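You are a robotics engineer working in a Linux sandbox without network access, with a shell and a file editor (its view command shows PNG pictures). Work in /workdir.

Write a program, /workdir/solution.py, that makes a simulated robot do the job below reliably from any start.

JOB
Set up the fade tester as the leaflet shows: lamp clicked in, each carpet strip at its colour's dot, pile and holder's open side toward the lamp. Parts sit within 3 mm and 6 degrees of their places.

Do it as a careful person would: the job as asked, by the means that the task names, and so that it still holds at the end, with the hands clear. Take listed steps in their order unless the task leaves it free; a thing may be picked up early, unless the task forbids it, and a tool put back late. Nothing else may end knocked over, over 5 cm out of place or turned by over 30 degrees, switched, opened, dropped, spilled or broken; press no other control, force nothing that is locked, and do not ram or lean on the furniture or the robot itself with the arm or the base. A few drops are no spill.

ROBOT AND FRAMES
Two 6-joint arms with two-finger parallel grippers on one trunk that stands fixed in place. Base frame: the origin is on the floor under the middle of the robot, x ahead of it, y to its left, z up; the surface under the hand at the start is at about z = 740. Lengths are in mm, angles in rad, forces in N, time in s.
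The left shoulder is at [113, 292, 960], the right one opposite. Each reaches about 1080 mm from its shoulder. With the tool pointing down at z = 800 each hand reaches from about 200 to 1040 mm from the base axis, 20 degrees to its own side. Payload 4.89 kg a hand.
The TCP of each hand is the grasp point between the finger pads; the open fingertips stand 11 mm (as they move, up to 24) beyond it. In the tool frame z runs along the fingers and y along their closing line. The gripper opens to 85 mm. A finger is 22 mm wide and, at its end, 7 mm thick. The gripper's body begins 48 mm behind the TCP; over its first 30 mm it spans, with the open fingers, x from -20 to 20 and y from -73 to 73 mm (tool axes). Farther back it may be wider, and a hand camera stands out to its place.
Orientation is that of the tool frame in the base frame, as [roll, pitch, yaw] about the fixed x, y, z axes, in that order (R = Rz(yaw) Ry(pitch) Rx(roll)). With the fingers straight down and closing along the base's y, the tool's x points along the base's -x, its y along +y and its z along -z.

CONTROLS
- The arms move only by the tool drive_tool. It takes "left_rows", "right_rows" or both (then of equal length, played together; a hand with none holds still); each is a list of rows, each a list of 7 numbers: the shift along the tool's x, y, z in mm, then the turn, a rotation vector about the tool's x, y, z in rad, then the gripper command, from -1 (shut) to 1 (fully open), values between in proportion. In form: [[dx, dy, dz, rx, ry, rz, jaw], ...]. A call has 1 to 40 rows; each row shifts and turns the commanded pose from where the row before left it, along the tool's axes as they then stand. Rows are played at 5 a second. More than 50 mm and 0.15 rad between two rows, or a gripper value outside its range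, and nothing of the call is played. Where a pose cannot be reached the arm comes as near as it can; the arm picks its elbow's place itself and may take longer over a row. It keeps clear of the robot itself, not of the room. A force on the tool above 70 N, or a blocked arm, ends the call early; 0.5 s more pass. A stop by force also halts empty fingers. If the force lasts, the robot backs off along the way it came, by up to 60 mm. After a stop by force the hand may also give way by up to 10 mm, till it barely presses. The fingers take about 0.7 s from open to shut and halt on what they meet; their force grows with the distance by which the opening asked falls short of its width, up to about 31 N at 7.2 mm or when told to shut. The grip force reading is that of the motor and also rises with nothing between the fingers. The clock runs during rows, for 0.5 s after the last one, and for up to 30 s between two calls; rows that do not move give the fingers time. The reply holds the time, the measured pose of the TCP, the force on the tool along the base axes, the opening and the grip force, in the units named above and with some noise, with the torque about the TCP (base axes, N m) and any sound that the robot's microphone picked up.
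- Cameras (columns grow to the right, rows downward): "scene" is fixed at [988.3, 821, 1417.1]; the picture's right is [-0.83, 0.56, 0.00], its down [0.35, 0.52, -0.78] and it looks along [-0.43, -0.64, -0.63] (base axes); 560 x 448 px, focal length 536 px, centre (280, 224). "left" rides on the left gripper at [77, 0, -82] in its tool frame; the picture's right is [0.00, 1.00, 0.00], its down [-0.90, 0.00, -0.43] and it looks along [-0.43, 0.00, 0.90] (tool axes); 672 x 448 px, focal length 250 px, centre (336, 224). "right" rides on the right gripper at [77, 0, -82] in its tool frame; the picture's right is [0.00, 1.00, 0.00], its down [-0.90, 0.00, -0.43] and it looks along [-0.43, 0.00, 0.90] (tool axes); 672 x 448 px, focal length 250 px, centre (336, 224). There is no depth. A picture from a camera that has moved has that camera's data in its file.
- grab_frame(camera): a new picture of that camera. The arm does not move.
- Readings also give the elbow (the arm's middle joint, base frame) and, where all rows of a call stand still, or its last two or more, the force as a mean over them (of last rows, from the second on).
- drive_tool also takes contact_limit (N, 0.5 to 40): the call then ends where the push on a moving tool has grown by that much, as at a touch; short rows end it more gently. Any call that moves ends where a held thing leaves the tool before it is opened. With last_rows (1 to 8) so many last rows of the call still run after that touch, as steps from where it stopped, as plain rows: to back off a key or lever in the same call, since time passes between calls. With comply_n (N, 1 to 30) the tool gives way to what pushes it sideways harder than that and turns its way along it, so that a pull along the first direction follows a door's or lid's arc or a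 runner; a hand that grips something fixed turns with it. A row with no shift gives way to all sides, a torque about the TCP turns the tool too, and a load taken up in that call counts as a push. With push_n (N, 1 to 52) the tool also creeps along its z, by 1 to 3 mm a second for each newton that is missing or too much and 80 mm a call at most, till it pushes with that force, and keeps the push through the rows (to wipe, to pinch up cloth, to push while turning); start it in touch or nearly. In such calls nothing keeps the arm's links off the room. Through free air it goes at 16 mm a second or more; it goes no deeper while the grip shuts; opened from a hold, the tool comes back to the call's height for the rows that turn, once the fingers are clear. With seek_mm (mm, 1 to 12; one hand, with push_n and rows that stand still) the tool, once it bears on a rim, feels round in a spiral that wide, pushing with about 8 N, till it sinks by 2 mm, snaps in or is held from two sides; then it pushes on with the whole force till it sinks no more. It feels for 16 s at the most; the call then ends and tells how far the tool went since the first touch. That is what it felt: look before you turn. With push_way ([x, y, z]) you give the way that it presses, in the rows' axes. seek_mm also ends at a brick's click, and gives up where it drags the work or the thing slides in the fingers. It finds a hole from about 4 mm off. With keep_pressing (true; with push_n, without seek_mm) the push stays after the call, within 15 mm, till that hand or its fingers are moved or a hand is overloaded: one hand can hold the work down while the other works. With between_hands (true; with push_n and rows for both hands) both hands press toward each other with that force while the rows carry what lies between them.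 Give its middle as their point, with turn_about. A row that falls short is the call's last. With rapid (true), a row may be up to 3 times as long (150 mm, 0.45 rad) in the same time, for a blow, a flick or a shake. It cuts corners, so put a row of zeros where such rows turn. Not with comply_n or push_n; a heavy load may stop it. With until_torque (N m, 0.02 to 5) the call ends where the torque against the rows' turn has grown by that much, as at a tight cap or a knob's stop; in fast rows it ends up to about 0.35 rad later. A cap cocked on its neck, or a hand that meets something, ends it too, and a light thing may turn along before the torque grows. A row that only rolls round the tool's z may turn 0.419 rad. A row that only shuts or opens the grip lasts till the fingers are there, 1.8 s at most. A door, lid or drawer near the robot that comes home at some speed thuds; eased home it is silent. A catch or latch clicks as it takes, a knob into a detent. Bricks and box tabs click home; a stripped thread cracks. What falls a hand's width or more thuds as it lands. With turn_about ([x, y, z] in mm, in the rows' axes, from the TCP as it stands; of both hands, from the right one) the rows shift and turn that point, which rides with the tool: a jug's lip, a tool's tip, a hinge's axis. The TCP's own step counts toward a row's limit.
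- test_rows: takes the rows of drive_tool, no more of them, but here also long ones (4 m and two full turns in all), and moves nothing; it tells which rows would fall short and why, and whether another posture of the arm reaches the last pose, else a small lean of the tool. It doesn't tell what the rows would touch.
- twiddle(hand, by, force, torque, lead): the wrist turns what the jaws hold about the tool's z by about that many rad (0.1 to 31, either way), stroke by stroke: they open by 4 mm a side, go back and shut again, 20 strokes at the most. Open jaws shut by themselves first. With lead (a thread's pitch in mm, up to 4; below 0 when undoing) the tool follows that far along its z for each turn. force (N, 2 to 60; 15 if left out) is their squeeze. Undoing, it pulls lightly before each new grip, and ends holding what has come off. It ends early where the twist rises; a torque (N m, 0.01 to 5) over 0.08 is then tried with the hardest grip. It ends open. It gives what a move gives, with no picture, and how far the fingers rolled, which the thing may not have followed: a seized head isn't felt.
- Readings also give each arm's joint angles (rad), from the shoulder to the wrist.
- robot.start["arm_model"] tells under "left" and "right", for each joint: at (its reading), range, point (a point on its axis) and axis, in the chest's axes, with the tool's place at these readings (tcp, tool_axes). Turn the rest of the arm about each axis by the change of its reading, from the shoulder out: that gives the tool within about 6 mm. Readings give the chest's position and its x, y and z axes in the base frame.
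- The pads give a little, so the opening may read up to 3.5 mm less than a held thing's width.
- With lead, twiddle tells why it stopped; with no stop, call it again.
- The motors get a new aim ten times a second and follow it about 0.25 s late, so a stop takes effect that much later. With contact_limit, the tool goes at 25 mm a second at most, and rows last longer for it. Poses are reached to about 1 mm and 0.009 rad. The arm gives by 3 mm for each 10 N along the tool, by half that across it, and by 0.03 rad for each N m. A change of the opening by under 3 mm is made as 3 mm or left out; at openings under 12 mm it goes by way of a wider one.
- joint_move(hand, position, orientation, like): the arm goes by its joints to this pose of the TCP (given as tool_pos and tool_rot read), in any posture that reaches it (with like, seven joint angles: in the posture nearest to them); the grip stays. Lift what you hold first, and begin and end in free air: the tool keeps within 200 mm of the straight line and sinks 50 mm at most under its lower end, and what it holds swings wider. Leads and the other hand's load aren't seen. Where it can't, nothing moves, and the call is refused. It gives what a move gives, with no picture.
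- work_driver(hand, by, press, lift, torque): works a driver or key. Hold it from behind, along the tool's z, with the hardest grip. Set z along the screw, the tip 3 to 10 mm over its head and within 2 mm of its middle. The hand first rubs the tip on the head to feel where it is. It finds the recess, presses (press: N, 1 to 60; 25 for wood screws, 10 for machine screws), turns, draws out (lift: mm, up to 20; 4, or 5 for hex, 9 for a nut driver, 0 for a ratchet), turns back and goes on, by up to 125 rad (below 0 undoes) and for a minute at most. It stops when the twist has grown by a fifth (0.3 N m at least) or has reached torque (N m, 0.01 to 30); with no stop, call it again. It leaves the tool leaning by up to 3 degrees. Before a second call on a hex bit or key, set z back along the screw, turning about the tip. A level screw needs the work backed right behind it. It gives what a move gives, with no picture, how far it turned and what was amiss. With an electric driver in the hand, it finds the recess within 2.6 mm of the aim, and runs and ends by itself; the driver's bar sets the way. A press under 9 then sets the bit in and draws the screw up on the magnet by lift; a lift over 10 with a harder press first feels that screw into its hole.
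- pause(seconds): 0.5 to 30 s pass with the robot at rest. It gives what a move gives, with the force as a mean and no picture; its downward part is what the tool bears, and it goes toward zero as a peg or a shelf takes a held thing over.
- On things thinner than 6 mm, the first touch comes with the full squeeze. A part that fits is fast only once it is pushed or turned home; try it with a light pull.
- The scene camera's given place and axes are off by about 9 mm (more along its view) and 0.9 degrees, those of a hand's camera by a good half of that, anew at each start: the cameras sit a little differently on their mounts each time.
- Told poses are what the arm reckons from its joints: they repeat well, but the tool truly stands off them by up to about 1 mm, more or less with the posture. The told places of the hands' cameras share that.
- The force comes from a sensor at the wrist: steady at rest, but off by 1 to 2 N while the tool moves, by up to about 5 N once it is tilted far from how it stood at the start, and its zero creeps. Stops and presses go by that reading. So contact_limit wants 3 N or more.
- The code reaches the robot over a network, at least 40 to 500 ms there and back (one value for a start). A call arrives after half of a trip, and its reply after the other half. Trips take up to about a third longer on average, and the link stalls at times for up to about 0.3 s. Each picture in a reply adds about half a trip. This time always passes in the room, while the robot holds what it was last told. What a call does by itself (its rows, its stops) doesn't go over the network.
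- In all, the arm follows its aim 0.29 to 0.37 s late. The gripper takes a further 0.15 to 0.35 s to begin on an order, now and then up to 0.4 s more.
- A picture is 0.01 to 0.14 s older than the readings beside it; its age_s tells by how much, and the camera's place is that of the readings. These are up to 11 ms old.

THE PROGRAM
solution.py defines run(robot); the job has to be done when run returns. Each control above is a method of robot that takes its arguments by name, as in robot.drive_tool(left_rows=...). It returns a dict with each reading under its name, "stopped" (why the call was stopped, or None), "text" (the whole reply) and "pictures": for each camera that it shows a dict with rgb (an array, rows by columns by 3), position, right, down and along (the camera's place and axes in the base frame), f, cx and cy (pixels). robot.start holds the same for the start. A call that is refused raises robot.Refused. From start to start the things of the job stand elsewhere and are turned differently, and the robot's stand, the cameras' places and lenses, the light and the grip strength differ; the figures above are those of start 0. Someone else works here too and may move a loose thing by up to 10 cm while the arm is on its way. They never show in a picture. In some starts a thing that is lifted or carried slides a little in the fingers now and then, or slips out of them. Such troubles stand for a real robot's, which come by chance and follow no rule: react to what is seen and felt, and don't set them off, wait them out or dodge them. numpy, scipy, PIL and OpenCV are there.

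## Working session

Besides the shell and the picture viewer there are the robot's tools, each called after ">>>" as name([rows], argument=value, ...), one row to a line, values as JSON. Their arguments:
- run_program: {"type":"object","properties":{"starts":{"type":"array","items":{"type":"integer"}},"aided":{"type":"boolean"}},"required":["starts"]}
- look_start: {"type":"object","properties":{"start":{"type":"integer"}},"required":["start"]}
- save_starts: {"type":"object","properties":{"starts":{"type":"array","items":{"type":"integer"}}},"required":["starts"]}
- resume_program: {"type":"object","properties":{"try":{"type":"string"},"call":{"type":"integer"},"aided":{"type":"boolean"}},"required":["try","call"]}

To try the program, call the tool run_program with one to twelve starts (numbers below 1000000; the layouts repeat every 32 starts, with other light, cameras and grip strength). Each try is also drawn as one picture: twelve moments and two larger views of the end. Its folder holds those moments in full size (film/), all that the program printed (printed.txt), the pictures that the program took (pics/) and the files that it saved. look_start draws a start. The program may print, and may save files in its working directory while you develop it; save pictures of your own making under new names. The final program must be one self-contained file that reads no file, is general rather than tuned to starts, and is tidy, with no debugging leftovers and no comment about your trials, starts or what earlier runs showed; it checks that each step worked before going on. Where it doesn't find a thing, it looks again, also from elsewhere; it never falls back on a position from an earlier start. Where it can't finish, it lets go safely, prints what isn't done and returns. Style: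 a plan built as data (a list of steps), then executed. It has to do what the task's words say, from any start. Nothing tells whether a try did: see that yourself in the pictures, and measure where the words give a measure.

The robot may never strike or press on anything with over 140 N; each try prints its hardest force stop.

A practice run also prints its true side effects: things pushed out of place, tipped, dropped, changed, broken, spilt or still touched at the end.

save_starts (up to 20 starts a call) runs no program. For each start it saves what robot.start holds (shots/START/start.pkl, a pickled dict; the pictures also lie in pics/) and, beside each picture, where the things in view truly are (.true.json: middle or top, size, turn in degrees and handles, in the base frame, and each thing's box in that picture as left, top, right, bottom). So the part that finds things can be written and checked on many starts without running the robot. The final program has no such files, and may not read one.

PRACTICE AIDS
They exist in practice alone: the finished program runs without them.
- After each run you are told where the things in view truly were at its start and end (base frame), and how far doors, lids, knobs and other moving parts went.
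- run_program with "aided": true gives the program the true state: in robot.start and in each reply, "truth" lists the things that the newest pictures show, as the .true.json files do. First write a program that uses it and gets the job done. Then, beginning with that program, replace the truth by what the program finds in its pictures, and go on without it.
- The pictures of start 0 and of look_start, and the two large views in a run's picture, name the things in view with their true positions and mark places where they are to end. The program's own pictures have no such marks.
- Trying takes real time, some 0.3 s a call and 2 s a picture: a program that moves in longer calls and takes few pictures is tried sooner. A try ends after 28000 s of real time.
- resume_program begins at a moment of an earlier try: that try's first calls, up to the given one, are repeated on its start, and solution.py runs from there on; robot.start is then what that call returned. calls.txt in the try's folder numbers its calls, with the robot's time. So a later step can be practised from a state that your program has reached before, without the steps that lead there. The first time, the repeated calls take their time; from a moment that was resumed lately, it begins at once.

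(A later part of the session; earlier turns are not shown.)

```bash
cd /workdir && cat src/e_arm.py src/f_room.py
```

```text
# ---------------------------------------------------------------- the arms

class Trouble(Exception):
    """A step went wrong; it may be tried again."""


class Surprise(Trouble):
    """A step went wrong through no fault of the chosen grip."""


class Stuck(Exception):
    """The job cannot be finished."""


def pointing_down(position, yaw, lean=0.0):
    """A tool pose with its camera toward yaw, leaning by lean toward the camera's side."""
    out = heading(yaw)
    return frame(position, np.column_stack([out, cross(-UP, out), -UP]) @ spin((0, -lean, 0)))


def way_out(tool):
    """The steepest way up along which the open fingers leave what is between them."""
    return unit(UP - tool[2, 1] * tool[:3, 1])


class Arm:
    """One arm: where it can reach, and the calls that move it."""

    def __init__(self, robot, hand, on_reply):
        self.robot, self.hand, self.on_reply = robot, hand, on_reply
        model = robot.start["arm_model"][hand]
        points, axes = np.array(model["point"]), np.array(model["axis"])
        self.base = points[0] + robot.start["chest position"]
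        self.offset = (points[5] - points[0]) @ axes[1]
        self.upper, self.fore = (np.linalg.norm(cross(points[b] - points[a], axes[1]))
                                 for a, b in ((1, 3), (3, 4)))
        self.wrist = abs((points[6] - points[5]) @ axes[5])
        self.tool_length = abs((model["tcp"] - points[5]) @ axes[6])
        self.roll_limit = model["range"][6][1] - 0.06
        self.bias, self.drift, self.eyes = np.zeros(3), np.zeros(3), []
        self.held, self.grip, self.grasp = None, None, None
        self.busy, self.shunned = False, []
        self.read(robot.start)
        self.aim = self.pose.copy()
        self.jaw = 1.0

    def read(self, reply):
        turn = Rotation.from_euler("xyz", reply[self.hand + "_tool_rot"]).as_matrix()
        self.pose = frame(self.bias + self.drift + reply[self.hand + "_tool_pos"], turn)
        self.gap = reply[self.hand + "_finger_gap"]
        self.force = np.array(reply[self.hand + "_contact_force"])
        if self.held:
            self.held.pose = self.pose @ self.grip

    def correct(self, shift):
        """Shift the arm's reckoning so that it agrees with the other arm's."""
        self.bias = self.bias + shift
        self.pose, self.aim = shifted(self.pose, shift), shifted(self.aim, shift)

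    def agree(self, eye):
        """Shift the tool's reckoning so that it agrees with the told place of its camera."""
        self.eyes.append(carry(inverse(self.pose), eye + self.drift))
        shift = eye - carry(self.pose, np.mean(self.eyes, 0))
        self.drift = self.drift + shift
        self.pose, self.aim = shifted(self.pose, shift), shifted(self.aim, shift)
        if self.held:
            self.held.pose = self.pose @ self.grip

    def _wrist(self, position, along):
        """The wrist's middle, the normal of the arm's plane and the tool's x at no roll."""
        middle = position - self.tool_length * along
        away = middle - self.base
        share = self.offset / max(math.hypot(away[0], away[1]), abs(self.offset) + 1e-3)
        normal = heading(math.atan2(away[1], away[0]) - math.asin(share) + math.pi / 2)
        return middle, normal, unit(cross(normal, along))

    def roll(self, pose):
        zero = self._wrist(pose[:3, 3], pose[:3, 2])[2]
        return math.atan2(cross(zero, pose[:3, 0]) @ pose[:3, 2], zero @ pose[:3, 0])

    def posture(self, pose):
        """The elbow's bend and the arm as balls (x, y, z, radius) for a tool pose; None if out of reach."""
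        middle, normal, zero = self._wrist(pose[:3, 3], pose[:3, 2])
        knuckle = middle + self.wrist * zero
        end = knuckle - self.offset * normal
        out = cross(normal, UP)
        ahead, above = (end - self.base) @ out, end[2] - self.base[2]
        cosine = (ahead ** 2 + above ** 2 - self.upper ** 2 - self.fore ** 2) / (2 * self.upper * self.fore)
        if not math.cos(2.76) < cosine < math.cos(0.22) or ahead < 60:
            return None
        if abs(self.roll(pose)) > self.roll_limit or abs(normal @ pose[:3, 2]) > 0.8:
            return None
        bend = math.acos(cosine)
        lift = math.atan2(ahead, above) - math.atan2(self.fore * math.sin(bend), self.upper + self.fore * cosine)
        elbow = self.base + self.upper * (math.sin(lift) * out + math.cos(lift) * UP)
        wrist = [middle - 15 * pose[:3, 2], middle + 50 * zero, knuckle + 15 * zero, (knuckle + end) / 2]
        forearm = [end + share * (elbow - end) for share in (0, 0.15, 0.3, 0.45, 0.6, 0.8, 1)]
        radii = (50, 44, 50, 44, 60, 48, 48, 48, 50, 56, 70, 70)
        return bend, np.column_stack([[*wrist, *forearm, elbow + self.offset * normal], radii])

    def within_reach(self, pose, bend=0.4):
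        """The pose, drawn toward the arm's base till the elbow has a bend, and rolled off the wrist's stop."""
        for _ in range(30):
            roll = self.roll(pose)
            pose = pose @ turned(z=np.clip(roll, 0.01 - self.roll_limit, self.roll_limit - 0.01) - roll)
            posture = self.posture(pose)
            if (posture and posture[0] > bend) or apart(pose, frame(self.base)) < 500:
                break
            pose = shifted(pose, 20 * unit((self.base - pose[:3, 3]) * (1, 1, 0)))
        return pose

    @contextlib.contextmanager
    def trying(self, tool):
        """Note a tool pose at which the work fails, so that the next choice is another."""
        try:
            yield
        except Trouble as trouble:
            if not isinstance(trouble, Surprise):
                self.shunned.append(tool)
            raise

    def between(self, start, end, shares):
        """Poses on the straight way between two, rolling the way that the wrist allows."""
        first, last = self.roll(start), self.roll(end)
        poses = []
        for share in shares:
            position = start[:3, 3] + share * (end[:3, 3] - start[:3, 3])
            along = unit(start[:3, 2] + share * (end[:3, 2] - start[:3, 2]))
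            x = spin(along * (first + share * (last - first))) @ self._wrist(position, along)[2]
            poses.append(frame(position, np.column_stack([x, cross(along, x), along])))
        return poses

    def line(self, start, end, step=40.0, ease=True):
        """The poses of the rows from one pose to another."""
        count = max(1, math.ceil(np.linalg.norm(end[:3, 3] - start[:3, 3]) / step - 1e-6))
        while True:
            shares = np.arange(1, count + 1) / count
            if ease:
                shares = shares - 0.6 * np.sin(2 * math.pi * shares) / (2 * math.pi)
            poses = self.between(start, end, shares)
            pairs = list(zip([start] + poses, poses))
            shift = max(np.linalg.norm(b[:3, 3] - a[:3, 3]) for a, b in pairs)
            turn = max(np.linalg.norm(spin_of(a[:3, :3].T @ b[:3, :3])) for a, b in pairs)
            excess = max(shift / (step + 1e-3), turn / 0.145)
            if excess <= 1 or count > 400:
                return poses
            count = max(count + 1, int(count * min(excess, 40)))

    def play(self, poses, **options):
        """Drive through poses, one a row. Gives why the arm stopped early, or None."""
        for start in range(0, len(poses), 40):
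            some = poses[start:start + 40]
            steps = [inverse(a) @ b for a, b in zip([self.aim] + some, some)]
            rows = [[*map(float, step[:3, 3]), *map(float, spin_of(step[:3, :3])), self.jaw] for step in steps]
            reply = self.robot.drive_tool(**{self.hand + "_rows": rows}, **options)
            self.on_reply(reply)
            stopped = reply["stopped"]
            self.aim = (self.pose if stopped else some[-1]).copy()
            if self.held and ("left the tool" in (stopped or "") or self.gap < self.grasp.width - 8):
                part, self.held = self.held, None
                part.lose()
                raise Surprise(f"the {part.name} slipped out of the fingers")
            if stopped:
                return stopped
        return None

    def move(self, *waypoints, step=45.0):
        """Go through free air by straight lines."""
        poses = []
        for start, end in zip((self.aim, *waypoints), waypoints):
            poses += self.line(start, end, step)
        stopped = self.play(poses + poses[-1:])
        if stopped:
            raise Trouble(stopped)
        error = inverse(self.aim) @ self.pose
        error = np.concatenate([error[:3, 3], spin_of(error[:3, :3])])
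        self.aim = self.aim @ nudge(error * (0.3 if np.linalg.norm(error[:3]) < 1.5 else 1.0))
        if np.linalg.norm(error[:3]) > 10:
            raise Trouble(f"the {self.hand} arm fell short")

    def settle(self, goal, point):
        """Go to a near pose, and correct until a point of the tool frame is truly over its place."""
        self.move(goal, step=15)
        for enough in (0.55, 0.8, 0.8):
            miss = (carry(goal, point) - carry(self.pose, point)) * (1, 1, 0)
            if np.linalg.norm(miss) < enough:
                break
            self.play([shifted(self.aim, 0.7 * miss)] * 2)

    def feel(self, way, limit, step=2.0):
        """Move by way until something pushes back with limit newtons. True at such a touch."""
        start = self.aim.copy()
        stopped = self.play(self.line(start, shifted(start, way), step, ease=False), contact_limit=limit)
        if stopped and "as was asked" not in stopped:
            raise Trouble(stopped)
        if stopped:
            way = unit(np.asarray(way, float))
            self.aim = shifted(start, way * ((self.pose[:3, 3] - start[:3, 3]) @ way))
        elif np.linalg.norm(self.aim[:3, 3] - self.pose[:3, 3]) > 5 + 0.6 * limit:
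            self.aim = self.pose.copy()
            raise Trouble(f"the {self.hand} arm fell short")
        return bool(stopped)

    def open_to(self, gap):
        """Set the opening that the next rows ask for."""
        self.jaw = float(np.clip(gap / 42.7 - 1, -1, 1))

    def fingers(self, gap):
        self.open_to(gap)
        self.play([self.aim] * 4)

    def let_go(self):
        """Open the fingers a little wider than their last hold, and draw back."""
        self.held = None
        self.fingers(max(self.gap + 4, min(self.grasp.opening, self.grasp.width + 14)))
        self.busy = False
        self.move(self.within_reach(shifted(self.aim, 45 * way_out(self.aim)), 0.22), step=15)


# ---------------------------------------------------------------- keeping clear, choosing grips

@functools.lru_cache(maxsize=64)
def hand_balls(gap):
    """The gripper and its fittings as balls (x, y, z, radius) in the tool frame."""
    tip, half = fingertip(gap), gap / 2
    balls = [(0, 0, -102, 39), (0, 0, -135, 42), (0, 0, -180, 44), (0, 0, -78, 30),
             (83, 0, -94, 31), (52, 0, -118, 24), (-48, 0, -172, 10)]
    for side in (-1, 1):
        balls += [(x, side * (half + 3.5), tip - back, 4) for x in (-7, 0, 7) for back in (4, 12, 20, 28)]
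        balls += [(x, side * (half + out), tip - 1, 1) for x in (-10, 10) for out in (1, 6)]
        balls += [(x, side * (half + 9), tip - 39, 9) for x in (-5, 5)]
        balls += [(x, side * (half + 19), tip - 55, 13) for x in (-4, 4)]
        balls += [(x, side * (half + 2), tip - 54, 10) for x in (-10, 10)]
        balls += [(0, side * (half / 4 + 50), -75, 13), (0, side * (0.6 * half + 36), tip / 2 - 65, 12)]
        balls += [(0, side * 22, -70, 21), (0, side * 38, -84, 14)]
        balls += [(-47, side * 9, z, 18) for z in (-95, -119)]
    return np.array(balls, float)


class Obstacles:
    """The table, some solids, each with its pose before it, and the other arm as balls."""

    def __init__(self, solids, balls=()):
        self.back = np.array([inverse(solid[0]) for solid in solids])
        self.sizes = np.array([solid[1:] for solid in solids], float)
        self.balls = balls

    def gaps(self, points):
        """How far points are from the nearest solid; below zero inside one."""
        local = points @ self.back[:, :3, :3].transpose(0, 2, 1) + self.back[:, None, :3, 3]
        over = np.abs(local[..., :2]) - self.sizes[:, None, :2]
        level = np.linalg.norm(np.maximum(over, 0), axis=2) + np.minimum(over.max(2), 0) - self.sizes[:, 2:3]
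        height = np.maximum(self.sizes[:, 3:4] - local[..., 2], local[..., 2] - self.sizes[:, 4:5])
        outside = np.hypot(np.maximum(level, 0), np.maximum(height, 0))
        return (outside + np.minimum(np.maximum(level, height), 0)).min(0)

    def clearance(self, arm, pose, balls):
        """The least room round an arm at a pose; far below zero where it cannot reach."""
        posture = arm.posture(pose)
        if posture is None:
            return -1e3
        points = np.vstack([carry(pose, balls[:, :3]), posture[1][:, :3]])
        radii = np.concatenate([balls[:, 3], posture[1][:, 3]])
        room = (np.minimum(self.gaps(points), points[:, 2] - TABLE + 2) - radii).min()
        if len(self.balls):
            others = np.linalg.norm(points[:, None] - self.balls[:, :3], axis=2) - self.balls[:, 3]
            room = min(room, (others.min(1) - radii).min() - 15)
        return float(room)


def route(arm, obstacles, balls, goal, middle, floor):
    """Waypoints from the arm's aim to goal that keep clear: up, across and down. None if none do.

    The way across keeps over floor where the arm reaches so high, and near middle if it must bend.
    """
    start = arm.aim
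    ends = [obstacles.clearance(arm, pose, balls) for pose in (start, goal)]
    need = [min(14.0, room - 1.5) for room in ends]
    if ends[1] < -5:
        return None

    def free(a, b, first, last):
        length = np.linalg.norm(b[:3, 3] - a[:3, 3]) + 110 * abs(arm.roll(b) - arm.roll(a))
        length += 200 * np.linalg.norm(b[:3, 2] - a[:3, 2])
        shares = np.linspace(0, 1, int(length // 18) + 3)[1:]
        wanted = np.minimum(14.0, np.minimum(first + 0.1 * length * shares, last + 0.1 * length * (1 - shares)))
        poses = arm.between(a, b, shares)
        return all(obstacles.clearance(arm, poses[i], balls) >= wanted[i]
                   for i in np.argsort(np.abs(shares - 0.5)))

    def rises(pose, room):
        found = [(0, pose, room)]
        for rise in (25, 50, 80, 115, 155, 200, 260):
            higher = shifted(pose, rise * UP)
            here = obstacles.clearance(arm, higher, balls)
            if here < min(room, 2.0) and (here < -100 or room >= 0):
                break
            found.append((rise, higher, min(14.0, here - 1.5)))
        best = max(entry[2] for entry in found)
        found = [entry for entry in found if entry[2] >= min(best, 6.0)]
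        return [entry for entry in found if entry[1][2, 3] >= floor] or found[::-1]

    starts, goals = rises(start, need[0]), rises(goal, need[1])
    pairs = sorted(((a, b) for a in starts for b in goals), key=lambda pair: pair[0][0] + pair[1][0])
    for (_, a, first), (_, b, last) in pairs:
        if free(a, b, first, last):
            return [a, b, goal]
    half = arm.between(start, goal, [0.5])[0]
    roll = arm.roll(half)
    for height in (0, 70, 150):
        for place in [half[:3, 3] - 120 * unit((half[:3, 3] - arm.base) * (1, 1, 0))] + \
                     [middle + 170 * heading(k * math.pi / 4) for k in range(8)]:
            position = np.array([*place[:2], max(start[2, 3], goal[2, 3], 940) + height])
            via = pointing_down(position, 0)
            via = via @ turned(z=roll - arm.roll(via))
            if obstacles.clearance(arm, via, balls) < 14:
                continue
            a = next((a for _, a, first in starts if free(a, via, first, 14)), None)
            b = next((b for _, b, last in goals if free(via, b, 14, last)), None)
            if a is not None and b is not None:
                return [a, via, b, goal]
    return None


class Grasp(namedtuple("Grasp", "cost tool twist width opening plain")):
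    """A way to hold a part.

    tool: the tool's pose in the part's frame; twist: how the closing fingers turn the part, where
    they come at it askew; plain: from above and little leant, so good for putting it in its seat.
    """

    @property
    def balls(self):
        return hand_balls(self.opening)

    def approach(self, pose):
        """The tool's pose round a part, before the fingers close."""
        return pose @ self.twist @ self.tool

    def fitted(self, kind, pose):
        """This grasp of a part in a pose, drawn back to keep the fingertips off the floor; or None."""
        tool = pose @ self.tool
        if tool[2, 2] > -0.42 or abs(tool[2, 1]) > 0.6:
            return None
        tips = carry(tool, [(x, y, fingertip(self.width)) for x, y in rectangle(11, self.opening / 2 + 7)])
        short = max(0.0, kind.lowest(pose) + 1.5 - tips[:, 2].min())
        return self._replace(tool=inverse(pose) @ shifted(tool, short * way_out(tool))) if short < 14 else None


def pinch_point(kind, from_top, hold, yaw, lean):
    """Where the fingers pinch a part, in a frame that has the end they come from at the top."""
    if kind is LID:
        hold = hold - 11 * abs(math.sin(lean)) if from_top else 9
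    elif kind is LAMP and not from_top:
        hold += 10
    aside = 15 * heading(yaw) * math.copysign(1, lean) * (kind is HOLDER and abs(math.sin(yaw)) > 0.5)
    return (kind.height - hold) * UP + aside


@functools.lru_cache
def grasps(kind):
    """The ways to hold a part squarely by one of its ends, the plainest first."""
    found = []
    ends = [(np.eye(4), kind.hold, 0)] + [(kind.flip(x=1), kind.hold, 4)] * (not kind.reversible)
    if kind.height > 60:
        ends += [(end, hold + 22, cost + 5) for end, hold, cost in ends]
    for (end, hold, end_cost), degrees in itertools.product(ends, [*range(-90, 91, 10), -55, -45, 45, 55]):
        from_top, lean = end[2, 2] > 0, math.radians(degrees)
        half_x, half_y, radius = kind.solids[-1 if from_top or kind is LAMP else 0][:3]
        closings = [(0, 2 * (half_y + radius), 0)] + [(math.pi, 2 * half_y, 3)] * (kind.turns == 1)
        closings += [(yaw, 2 * half_x, 4) for yaw in (math.pi / 2, -math.pi / 2) if not kind.round]
        for yaw, width, closing_cost in closings:
            pinch = pinch_point(kind, from_top, hold, yaw, lean)
            tool = end @ pointing_down(pinch, yaw, lean) @ frame((0, 0, 9 - fingertip(width)))
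            plain = end_cost == 0 and abs(degrees) <= (60 if kind is LAMP else 40)
            cost = end_cost + closing_cost + abs(degrees) / 5 + 0.5 * (degrees < 0)
            found += [Grasp(cost + extra, tool, np.eye(4), width, round(width + margin), plain)
                      for margin, extra in ((20, 0), (11, 3))]
    return sorted(found, key=lambda grasp: grasp.cost)


def crowding(room):
    return sum(weight * max(0.0, gap - room) for gap, weight in ((1, 6), (3, 2), (12, 0.35), (40, 0.03)))


def tool_cost(arm, obstacles, tool, balls, rises, least=-3.0):
    """How awkward it is to go down to a tool pose; infinite where there is less room than least."""
    if tool[2, 2] > -0.3:
        return math.inf
    room, out = 1e3, way_out(tool)
    for rise in rises:
        room = min(room, obstacles.clearance(arm, shifted(tool, rise * out), balls))
        if room < least:
            return math.inf
    stretch = max(0.0, 0.6 - arm.posture(tool)[0])
    failures = sum(np.linalg.norm(each[:3, 3] - tool[:3, 3]) < 15 and np.trace(each[:3, :3].T @ tool[:3, :3]) > 2.92
                   for each in arm.shunned)
    return crowding(room) + 10 * failures + 0.3 * abs(arm.roll(tool)) + 6 * stretch + 10 * abs(tool[2, 1])


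def cheapest(options):
    """Of entries that begin with a cost, the one with the least, or None if none is finite."""
    return min((entry for entry in options if entry[0] < math.inf), key=lambda entry: entry[0], default=None)


def evolve(weigh, size):
    """Search size numbers from -1 to 1 for those that weigh least.

    weigh gives an entry that begins with a cost. The best entries with a finite one are returned.
    """
    random = np.random.default_rng(size)
    best, tries = [], random.uniform(-1, 1, (600, size))
    for spread in (0.3, 0.3, 0.2, 0.2, 0.1, 0.1, 0.05, 0):
        found = best + [(weigh(numbers), numbers) for numbers in tries]
        best = sorted((each for each in found if each[0][0] < math.inf), key=lambda each: each[0][0])[:10]
        tries = [np.clip(numbers + spread * random.normal(size=size) * (random.random(size) < 0.5), -1, 1)
                 for _, numbers in best for _ in range(10)]
    return [entry for entry, _ in best]


def makeshift_grasps(arm, obstacles, part):
    """Grasps anywhere on a part, and a little askew, for a spot that is too tight or too far for others."""
    kind, pose, own = part.kind, part.pose, Obstacles(part.solids)
    up = pose[2, :3]

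    def own_room(tool, gap, rises=(0,)):
        balls = hand_balls(gap)
        points = np.vstack([carry(shifted(tool, rise * way_out(tool)), balls[:, :3]) for rise in rises])
        return (own.gaps(points) - np.tile(balls[:, 3], len(rises))).min()

    def weigh(solid, axis, numbers):
        *where, side, lean, roll, swing, margin, depth = numbers
        halves = np.array([solid[0], solid[1], (solid[4] - solid[3]) / 2])
        across = heading(math.pi * side) if solid[2] else np.eye(3)[axis] * math.copysign(1, side)
        width, depth = 2 * (halves[axis] + solid[2]), 8 + 4 * depth
        pinch = where * np.maximum(halves - 4, 0) * (np.arange(3) != axis) + (solid[3] + halves[2]) * UP
        if abs(across @ up) > 0.8 or (kind is HOLDER and axis == 0 and abs(pinch[1]) < 14 < pinch[2]):
            return math.inf, None
        down = unit((across @ up) * across - up)
        along = spin(1.25 * lean * across) @ down
        tool = frame(pinch + (depth - fingertip(width)) * along, np.column_stack([cross(across, along), across, along]))
        askew = 0.45 * (swing * down + roll * cross(across, down))
        cost = 8 + 4 * abs(lean) + 8 * abs(swing) + 16 * abs(roll) + max(0.0, 9 - depth)
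        grasp = Grasp(cost, tool, frame(pinch, spin(askew)) @ frame(-pinch), width, round(width + 20 + 12 * margin), False)
        near = grasp.approach(pose)
        cost += tool_cost(arm, obstacles, near, np.vstack([grasp.balls, hand_balls(width)]), (0, 20, 45), -60)
        if cost == math.inf:
            return cost, None
        squeeze = min(own_room(near, grasp.opening, (0, 12, 25)) - 2, own_room(pose @ tool, width + 12) + 1)
        return cost + crowding(squeeze) - crowding(6), grasp if squeeze > -1 else None

    found = []
    for solid in kind.solids[kind is LAMP:]:
        for axis in [0] if solid[2] else range(2 if kind.height > 50 else 3):
            found += evolve(functools.partial(weigh, solid, axis), 9)[:4]
    return [grasp for _, grasp in found if grasp]
```

```bash
cd /workdir && cat src/g_scene.py; cat devhooks.py x_drop.py x_a.py x_b.py
```

```text
# ---------------------------------------------------------------- what is on the table

# A place for a part: its pose in a fixture's frame (with no fixture, in the base frame), the
# heights over it at which the part's foot has to enter something, the tester's slot, and how
# awkward it is to take the part from there again.
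Place = namedtuple("Place", "fixture pose gates slot cost", defaults=(None, 0.0))

STOCK = (LAMP, AMBER, CLEAR, LID) + (HOLDER, HOOD) * 4
SUPPORTS = {LID: CLEAR, STRIP: HOLDER, HOOD: STRIP}


def yaws(whole, step):
    return np.radians(np.arange(0, whole, step))


def variants(kind, places):
    """The places, and those of the tester and the stand also in each turn in which a part is alike."""
    return [place._replace(pose=pose) for place in places
            for pose in (kind.alike(place.pose) if place.gates[0] else [place.pose])]


class Scene:
    """Where the fixtures and the parts are, as far as the pictures have shown it."""

    def __init__(self):
        self.fixtures, self.parts, self.dots = {}, [], []
        self.stand = self.area = None
        self.clicked = False

    @property
    def tester(self):
        return self.fixtures[TESTER]

    @property
    def lost(self):
        return [part for part in self.parts if part.lost]

    def seated(self, kind, slot):
        return next((part for part in self.parts if part.kind is kind and part.seated and part.slot == slot), None)

    def blockers(self, *without):
        """The things that may stand in a camera's way."""
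        return ([(shape, pose) for shape, pose in self.fixtures.items() if shape not in without]
                + [(part.kind.shape, part.pose) for part in self.parts if not part.lost and part not in without])

    def solids(self, *without):
        solids = tester_solids(self.tester) + rack_solids(self.fixtures[RACK]) + leaflet_solids(self.fixtures[LEAFLET])
        solids += TRUNK
        if self.stand is not None:
            solids += stand_solids(self.stand)
        return solids + [solid for part in self.parts if not part.lost and part not in without for solid in part.solids]

    def room(self, part, pose):
        """The gap between a part in a pose and all else but the table; below zero where they overlap."""
        points = carry(pose, np.vstack([part.kind.hull, part.kind.centre]))
        return float(Obstacles(self.solids(part)).gaps(points).min())

    # ------------------------------------------------------------ places

    def where(self, place):
        return place.pose if place.fixture is None else self.fixtures[place.fixture] @ place.pose

    def seat(self, kind, slot):
        pose = frame(kind.seat * UP)
        if slot is not None:
            pose = turned(z=slot * math.pi / 2) @ frame((SLOT_RADIUS, 0, 0)) @ pose
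        return Place(TESTER, pose, [gate - kind.seat for gate in kind.gates], slot)

    def free_seats(self, part):
        """The seats that are ready for a part."""
        kind = part.kind
        slots = [None] if kind.round else [slot for slot in range(4) if part.colour in (None, self.dots[slot])]
        return [self.seat(kind, slot) for slot in slots if self.seated(kind, slot) in (None, part)
                and (kind not in SUPPORTS or self.seated(SUPPORTS[kind], slot))]

    def stores(self, part):
        """The free places in the rack or the stand, for a part that is kept there."""
        places = []
        if part.kind is STRIP:
            places = [Place(RACK, standing(x, 0, yaw, STRIP.foot), [21.2], None)
                      for x in RACK_PLACES for yaw in (0, math.pi)]
        elif part.kind is LAMP and self.stand is not None:
            places = [Place(None, self.stand @ frame(LAMP.foot * UP), [12.0], None)]
        return [place for place in places
                if all(each is part or each.lost or apart(each.pose, self.where(place)) > 25 for each in self.parts)]

    def rests(self, part, lying=False):
        """Places to put a part down, upright or on its side."""
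        kind, middle = part.kind, self.tester[:3, 3]
        if kind.foot and not lying:
            return self.stores(part)
        steps = np.arange(-400, 401, 20)
        spots = np.array([(middle[0] + x, middle[1] + y, TABLE + 10) for x in steps for y in steps])
        spots = spots[self.area.find_simplex(spots[:, :2]) >= 0]
        obstacles = Obstacles(self.solids(part))
        room = np.minimum(obstacles.gaps(spots), obstacles.gaps(spots + 90 * UP) - 25)
        merit = np.minimum(room, 75) - 0.15 * np.maximum(0, np.hypot(spots[:, 0], spots[:, 1]) - 680)
        ups = kind.sides() + [-UP] * (kind.height < 50) if lying else [UP]
        places = []
        for _ in range(5):
            spot = spots[merit.argmax()]
            merit[np.linalg.norm(spots - spot, axis=1) < 70] = -1e3
            poses = [shifted(kind.resting(up, yaw), spot * (1, 1, 0)) for up in ups for yaw in yaws(360, 30)]
            places += [Place(None, pose, [0.0], None) for pose in poses if self.room(part, pose) > 12]
        return places

    # ------------------------------------------------------------ finding

    def take_stock(self, views):
        """Find the leaflet, the rack and the parts. False if the pictures do not show the first two."""
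        plan = Plan(views, self.tester[:3, 3], 500)
        leaflet = find_fixture(plan, LEAFLET, [standing(0, 0, yaw) @ turned(x=LEAFLET_SLOPE) for yaw in yaws(360, 2)],
                               (5, 5, 5, 0.03, 0.03, 0.03), {0: (100, 3), 1: (6, 2)})
        rack = find_rack(plan)
        if leaflet is None or rack is None:
            return False
        self.fixtures.update({LEAFLET: leaflet, RACK: rack})
        self.find_strips(views)
        self.parts += [Part(kind, self.tester, lost=True) for kind in STOCK]
        found = []
        for kind in dict.fromkeys(STOCK):
            poses = [kind.resting(UP, yaw, TABLE + kind.foot) for yaw in yaws(360 / (kind.turns or 360), 10)]
            lowest = TABLE + kind.foot + kind.height / 2
            for _, pose in plan.likeliest(kind.shape, poses, STOCK.count(kind) + 5, lowest=lowest):
                value, pose = fit_and_judge(views, Part(kind, pose), pose, self.blockers(), upright=True)
                found.append((value - kind.sure, kind, pose))
        for lead, kind, pose in sorted(found, key=lambda entry: -entry[0]):
            part = next((part for part in self.lost if part.kind is kind), None)
            if part and lead > 0 and self.room(part, pose) > 0:
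                part.pose, part.lost = pose, False
                if kind is LAMP:
                    self.stand = standing(*pose[:2, 3])
        self.area = Delaunay([part.middle[:2] for part in self.parts] + list(carry(self.tester, 60 * np.eye(3))[:, :2]))
        return True

    def find_strips(self, views):
        self.parts = [Part(STRIP, self.fixtures[RACK] @ frame((x, 0, STRIP.foot))) for x in RACK_PLACES]
        for part in self.parts:
            value, part.pose = fit_and_judge(views, part, part.pose, self.blockers(part), upright=True)
            part.lost = value < STRIP.sure - 0.06
        piles = {part: strip_colours(views, part.pose, self.blockers(part))[0] for part in self.parts if not part.lost}
        piles = {part: colours for part, colours in piles.items() if len(colours)}
        names = dict(zip(piles, name_hues([hue(colours) for colours in piles.values()])))
        others = [name for name in HUES if name not in names.values()]
        for part in self.parts:
            part.lost, part.colour = part not in names, names.get(part) or others.pop()

    def search(self, views, middle):
        """Look for the lost parts round a place: in their seats, flat on a face, or leaning and perched."""
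        if any(part.kind is STRIP for part in self.lost) and self.missing(views, RACK, self.fixtures[RACK], RACK):
            rack = find_rack(Plan(views, middle, 240))
            self.fixtures[RACK] = self.fixtures[RACK] if rack is None else rack
        for part in self.lost:
            kind, blockers = part.kind, self.blockers(part)
            plan, found = Plan([view.without(blockers) for view in views], middle, 240), []
            for place in self.free_seats(part) + self.stores(part):
                value, pose = fit_and_judge(views, part, self.where(place), blockers, upright=True)
                error = inverse(self.where(place)) @ pose
                if np.linalg.norm(error[:3, 3]) < 3:
                    home = place.fixture is TESTER and (kind.turns != 1 or error[0, 0] > 0)
                    found.append((value + 0.04, pose, place if home else None))
            flat = [UP] + [-UP] * (not kind.reversible) + kind.sides()
            for ups, floors, free in ((flat, (0, 8, 29, DECK - TABLE, DECK - TABLE + 12), False),
                                      (flat, range(15, 150, 10), True), (slants(kind), range(0, 70, 10), True)):
                if max((entry[0] for entry in found), default=0) > kind.sure + 0.12:
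                    break
                guesses = resting_guesses(plan, kind, ups, floors, 3 if len(ups) > 6 else 6)
                for guess in [guess for guess in guesses if self.at_rest(part, guess, 12)][:12]:
                    value, pose = fit_and_judge(plan.views, part, guess, blockers, free=free)
                    if self.at_rest(part, pose, 4):
                        found.append((value - 0.04 * free, pose, None))
            value, pose, place = max(found, key=lambda entry: entry[0], default=(0, None, None))
            if value > kind.sure:
                part.confirmed = np.linalg.norm(carry(pose, kind.centre) - part.middle) < 3
                part.pose, part.lost = pose, False
                if place and (kind is not LAMP or self.clicked):
                    part.seated, part.slot = True, place.slot

    def at_rest(self, part, pose, slack):
        """Whether a part could lie so: inside nothing, and borne by the table or by something else."""
        room, over = self.room(part, pose), part.kind.lowest(pose) - TABLE
        flat = np.abs(pose[2, :3]).max() > 0.98 or (part.kind.round and abs(pose[2, 2]) < 0.2)
        return min(room, over) > -slack and (room < 4 + slack or (over < slack and (flat or part.kind is LID)))

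    def missing(self, views, shape, pose, thing):
        """Whether the pictures show a thing's place well, and the thing is not there."""
        blockers = self.blockers(thing)
        value, count = evidence(views, shape, pose, blockers)
        if value > 0.15 or count < 0.4 * len(shape.edges(np.array([200.0, 200.0, 400.0]))[0]):
            return False
        pose = refine(views, shape, pose, (2, 2, 1, 0, 0, 0.03), blockers)
        return evidence(views, shape, pose, blockers)[0] < 0.1

    def check(self, views, *without):
        """Mark the parts as lost that near pictures show to be gone."""
        for part in self.parts:
            near = [view for view in views if np.linalg.norm(view.camera[:3, 3] - part.middle) < 380]
            if not (part.lost or part.confirmed or part in without) and self.missing(near, part.kind.shape, part.pose, part):
                part.lose()

    # ------------------------------------------------------------ measuring from near by

    def sight_fixture(self, view, shape):
        """Take a fixture's pose afresh from a picture; what is seated on it goes along."""
        before, blockers = self.fixtures[shape], self.blockers(shape)
        pose = sweep([view], shape, before, {0: (5, 1), 1: (5, 1), 2: (1, 1)}, blockers)
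        pose = refine([view], shape, pose, (2, 2, 0.7, 0, 0, 0.004), blockers)
        if evidence([view], shape, pose, blockers)[0] < 0.22:
            return False
        self.move_fixture(shape, pose)
        return True

    def move_fixture(self, shape, pose):
        for part in self.parts:
            if part.seated and shape is TESTER:
                part.pose = pose @ inverse(self.tester) @ part.pose
        self.fixtures[shape] = pose

    def sight_loose(self, view, part):
        """Fit a loose part near where it was last seen. True if it is there, and the same way round."""
        kind, blockers = part.kind, self.blockers(part)
        upright = part.pose[2, 2] > 0.99
        ranges = {0: (5, 0.7), 1: (5, 0.7)} if kind.round and upright else {0: (5, 1), 1: (5, 1), 5: (0.16, 0.04)}
        pose = sweep([view], kind.shape, part.pose, ranges, blockers, frame(part.middle))
        value, pose = fit_and_judge([view], part, pose, blockers, lead=0.04, upright=upright and not part.strayed)
        if value < 0.6 * kind.sure:
            part.lose()
            return False
        same = np.linalg.norm(spin_of(part.pose[:3, :3].T @ pose[:3, :3])) < 1
        part.pose = pose
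        return same

    def aim_for(self, view, kind, place):
        """The pose in which a part has to go down, from what it goes into or onto."""
        target = self.where(place)
        support = self.seated(SUPPORTS.get(kind), place.slot) if place.fixture is TESTER else None
        if support is None:
            return target
        below = support.kind
        support.pose = refine([view], below.shape, support.pose, (1, 1, 0.3, 0.005, 0.01, 0.02), self.blockers(support))
        top = carry(support.pose, below.height * UP)
        turn = 0.0 if kind.round else wrap(2 * (yaw_of(support.pose) - yaw_of(target))) / 2
        return standing(top[0], top[1], yaw_of(target) + turn, target[2, 3])

    def sight_put(self, view, part, place):
        """Check a part that has just been let go. True if it stands in its place."""
        kind, blockers, target = part.kind, self.blockers(part), self.where(place)
        pose = sweep([view], kind.shape, target, {0: (4, 1), 1: (4, 1)}, blockers)
        part.pose = refine([view], kind.shape, pose, (1, 1, 1, 0.005, 0.01, 0.03), blockers)
        error = inverse(target) @ part.pose
        near = np.linalg.norm(carry(error, kind.centre) - kind.centre) < 4 and error[2, 2] > math.cos(0.1)
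        return near and evidence([view], kind.shape, part.pose, blockers)[0] > 0.7 * kind.sure




# ================================================================ dev hooks
import pickle as _pk, time as _tm, traceback as _tb, functools as _ft, sys as _sys
_LOG=open('log.txt','w');_REC=[];_VIEWS=[];_JOB=[None];_CUR={'t':0,'n':0}
np.set_printoptions(precision=2,suppress=True,linewidth=200)
_LIM=dict(troubles=14,same=3,t=1700)
class _Abort(Exception):pass
def _log(*a): print('%6.1f'%_CUR['t'],*a,file=_LOG,flush=True)
def _six(p): return np.r_[p[:3,3],np.degrees(spin_of(p[:3,:3]))]
def _state(j):
    s=j.scene
    return dict(mounts={k:v.copy() for k,v in j.mounts.items()},tester=s.fixtures.get(TESTER),leaflet=s.fixtures.get(LEAFLET),rack=s.fixtures.get(RACK),stand=s.stand,dots=s.dots,clicked=s.clicked,
        area=None if s.area is None else s.area.points.copy(),bias={h:a.bias for h,a in j.arms.items()},working=j.working and j.working.hand,
        parts=[(p.kind.name,p.pose.copy(),p.colour,p.slot,p.seated,p.lost,p.strayed) for p in s.parts],
        held={h:(s.parts.index(a.held),a.grip.copy(),a.grasp.width) for h,a in j.arms.items() if a.held})
_look=Job.look
def _look2(self,arm):
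    v=_look(self,arm);v.index=len(_REC);_CUR['n']+=1
    _VIEWS.append(v if len(_VIEWS)<16 else None);_REC.append(dict(told=v.told,hand=arm.hand,tool=arm.pose.copy(),gap=arm.gap,by=_sys._getframe(1).f_code.co_name,state=_state(self),t=_CUR['t'],call=_CUR['n']));_log('look',v.index,arm.hand,_REC[-1]['by'],'call',_CUR['n'])
    return v
Job.look=_look2
_tr=Job.take_reply
def _tr2(self,reply):
    _tr(self,reply);_CUR['t']=reply['time'];_CUR['n']+=1
    if reply['time']>_LIM['t']:raise _Abort('time')
    if reply['stopped'] and 'as was asked' not in reply['stopped']:_log('   STOPPED',reply['stopped'])
    for l in reply['text'].splitlines():
        if not l.startswith(('time','left','right','chest','stopped')):_log('   TEXT',l)
Job.take_reply=_tr2
_feel=Arm.feel
def _feel2(self,way,limit,*a,**k):
    r=_feel(self,way,limit,*a,**k);j=_JOB[0]
    h=(inverse(j.scene.tester)@self.pose@self.grip)[:3,3] if self.held else self.pose[:3,3]
    _log('   feel',np.round(way,1),limit,'touch' if r else 'free',h,'F',self.force,'gap',self.gap);return r
Arm.feel=_feel2
_ref=refine
def refine(views,shape,pose,spread,blockers=(),about=None,*a_,**k):
    r=_ref(views,shape,pose,spread,blockers,about,*a_,**k);f=_sys._getframe(1)
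    while f.f_code.co_name in ('fit_part','fit_and_judge','<listcomp>'):f=f.f_back
    by=f.f_code.co_name
    if len(views)==1 and hasattr(views[0],'index') and (by in Job.__dict__ or by in Scene.__dict__):
        a=pose if about is None else about;e=evidence(views,shape,r,blockers)
        _log('   fit',by,'d',_six(inverse(a)@r@inverse(pose)@a),'at',r[:3,3],'ev %.2f %d'%e)
        _REC[views[0].index].setdefault('fits',[]).append((by,views[0].edges(shape,r,blockers)[2]))
    return r
_sh=Job.sight_held
def _sh2(self,arm,view):
    g=arm.grip.copy();_sh(self,arm,view);p=arm.held;top=frame(carry(g,p.kind.height*UP))
    _log('   held d',_six(inverse(top)@arm.grip@inverse(g)@top),'ev %.2f %d'%evidence([view],p.kind.shape,p.pose,self.scene.blockers(p)))
    _REC[view.index].setdefault('fits',[]).append(('held',view.edges(p.kind.shape,p.pose,self.scene.blockers(p))[2]))
Job.sight_held=_sh2
def _d(x):
    if isinstance(x,(Kind,Part)):return x.name
    if isinstance(x,Arm):return x.hand
    if isinstance(x,Grasp):return 'grasp(w%.0f c%.1f tilt%.0f)'%(x.width,x.cost,math.degrees(math.acos(np.clip(-x.tool[2,2],-1,1))))
    if isinstance(x,Place):return 'place(%s %s %s)'%('T' if x.fixture is TESTER else 'R' if x.fixture else '-',x.pose[:3,3],x.slot)
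    if isinstance(x,Step):return describe(x)
    if isinstance(x,np.ndarray):return x[:3,3] if x.shape==(4,4) else x
    return '..' if isinstance(x,list) else x
def _wrap(name):
    f=getattr(Job,name)
    @_ft.wraps(f)
    def g(self,*a,**k):
        _log(name,*map(_d,a))
        try:return f(self,*a,**k)
        except (Trouble,Stuck) as e:
            _log('TROUBLE in',name,e)
            if not getattr(e,'seen',0):
                e.seen=1;_CUR['troubles']=_CUR.get('troubles',0)+1;k=str(e);_CUR[k]=_CUR.get(k,0)+1
                if _CUR['troubles']>_LIM['troubles'] or ('slipped' not in k and _CUR[k]>=_LIM['same']+3*('no way' in k)):raise _Abort(k)
            raise
    setattr(Job,name,g)
for _n in 'fit take put look_round find_lost look_about click inspect withdraw'.split():_wrap(_n)
_lose=Part.lose
def _lose2(self):_log('   LOST',self.name,self.middle,'by',_sys._getframe(1).f_code.co_name);_lose(self)
Part.lose=_lose2
def _after(name):
    f=getattr(Scene,name)
    def g(self,*a,**k):
        was=self.lost;t=_tm.process_time();r=f(self,*a,**k);_log(name,r,'cpu %.1f'%(_tm.process_time()-t))
        for p in was or self.parts:_log('     ',p.name,'LOST' if p.lost else '',p.middle,'up',p.pose[2,:3],'yaw %.0f'%math.degrees(yaw_of(p.pose)),'seated' if p.seated else '','ev %.2f %d'%evidence(a[0],p.kind.shape,p.pose,self.blockers(p)))
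        return r
    setattr(Scene,name,g)
_after('take_stock');_after('search')
_init=Job.__init__
def _init2(self,robot):_JOB[0]=self;_init(self,robot)
Job.__init__=_init2
_run=run
def run(robot):
    t0=_tm.process_time()
    try:_run(robot)
    except Exception:_tb.print_exc(file=_LOG);print('EXC',_tb.format_exc()[-300:])
    for r,v in zip(_REC,_VIEWS):
        if v:r['told']=v.told
    j=_JOB[0];_log('END cpu',_tm.process_time()-t0,'pics',len(_REC),'calls',_CUR.get('n'))
    _pk.dump(dict(rec=_REC,end=_state(j),start={k:v for k,v in robot.start.items() if k!='pictures'}),open('rec.pkl','wb'))


# ---- dev: forced drops
import random as _rnd
_SEED=0;_ONLY=None;_P=1.0;_ROWS=13
_DROP={}
_LIM.update(troubles=45,same=4,t=4000)
_mv=Arm.move
def _mv2(self,*wps,**k):
    by=_sys._getframe(1).f_code.co_name;p=self.held
    if 'rs' not in _DROP:_DROP['rs']=_rnd.Random(_SEED+int(self.robot.start['left_tool_pos'][0]*10))
    if p and by=='travel' and not getattr(p,'dropped',0) and not p.strayed and (_ONLY is None or p.kind.name in _ONLY):
      p.dropped=1
      if _DROP['rs'].random()<_P:
        poses=[]
        for a,b in zip((self.aim,*wps),wps):poses+=self.line(a,b,45.)
        n=_DROP['rs'].randrange(max(1,min(_ROWS,len(poses)-1)));some=(poses+poses[-1:]*4)[:n+3]
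        steps=[inverse(a)@b for a,b in zip([self.aim]+some,some)]
        rows=[[*map(float,s[:3,3]),*map(float,spin_of(s[:3,:3])),self.jaw if i<n else min(1.,(self.gap+14)/42.7-1)] for i,s in enumerate(steps)]
        reply=self.robot.drive_tool(**{self.hand+'_rows':rows});self.jaw=rows[-1][-1];self.on_reply(reply);self.aim=self.pose.copy()
        _log('   FORCED DROP',p.name,p.middle);self.held=None;p.lose()
        raise Surprise(f"the {p.name} slipped out of the fingers")
    return _mv(self,*wps,**k)
Arm.move=_mv2
_gf=Job.look
def _gf2(self,arm):
    g=self.robot.grab_frame
    class _R:
        def grab_frame(s,**k):
            r=g(**k);_DROP['truth']=r.get('truth');return r
    rb=self.robot;self.robot=_R()
    try:v=_look(self,arm)
    finally:self.robot=rb
    v.index=len(_REC);_CUR['n']+=1
    _VIEWS.append(v if len(_VIEWS)<16 else None);_REC.append(dict(told=v.told,hand=arm.hand,tool=arm.pose.copy(),gap=arm.gap,by=_sys._getframe(1).f_code.co_name,state=_state(self),t=_CUR['t'],call=_CUR['n'],truth=_DROP['truth']));_log('look',v.index,arm.hand,_REC[-1]['by'],'call',_CUR['n'])
    return v
Job.look=_gf2
_SKIP=set();_done=Job.done
Job.done=lambda self,step:step in _SKIP or _done(self,step)
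_la=Job.look_about;_fl=Job.find_lost
def _la2(self,*a):
    _DROP['looks']=_DROP.get('looks',0)+1
    if _sys._getframe(1).f_code.co_name=='find_lost' and _DROP['looks']>4:raise _Abort('not found')
    return _la(self,*a)
def _fl2(self):_DROP['looks']=0;_fl(self)
Job.look_about=_la2;Job.find_lost=_fl2
_co=Job.carry_out
def _co2(self,plan):
    for _ in range(4):
        try:return _co(self,plan)
        except (Stuck,_Abort) as e:
            if str(e)=='time':raise
            st=next(s for s in plan if not self.done(s));print('GIVE UP',describe(st),e);_log('GIVE UP',describe(st),e)
            for k in list(_CUR):
                if k not in('t','n'):del _CUR[k]
            _SKIP.update(s for s in plan[plan.index(st):] if s.colour==st.colour and (st.colour or s==st))
            self.let_down();self.scene.parts=[p for p in self.scene.parts if not p.lost]
Job.carry_out=_co2
PLAN=[s for s in PLAN if s.kind in (HOLDER,STRIP,HOOD,None)]
PLAN=[s for s in PLAN if s.kind in (LAMP,AMBER,CLEAR,LID)]
```

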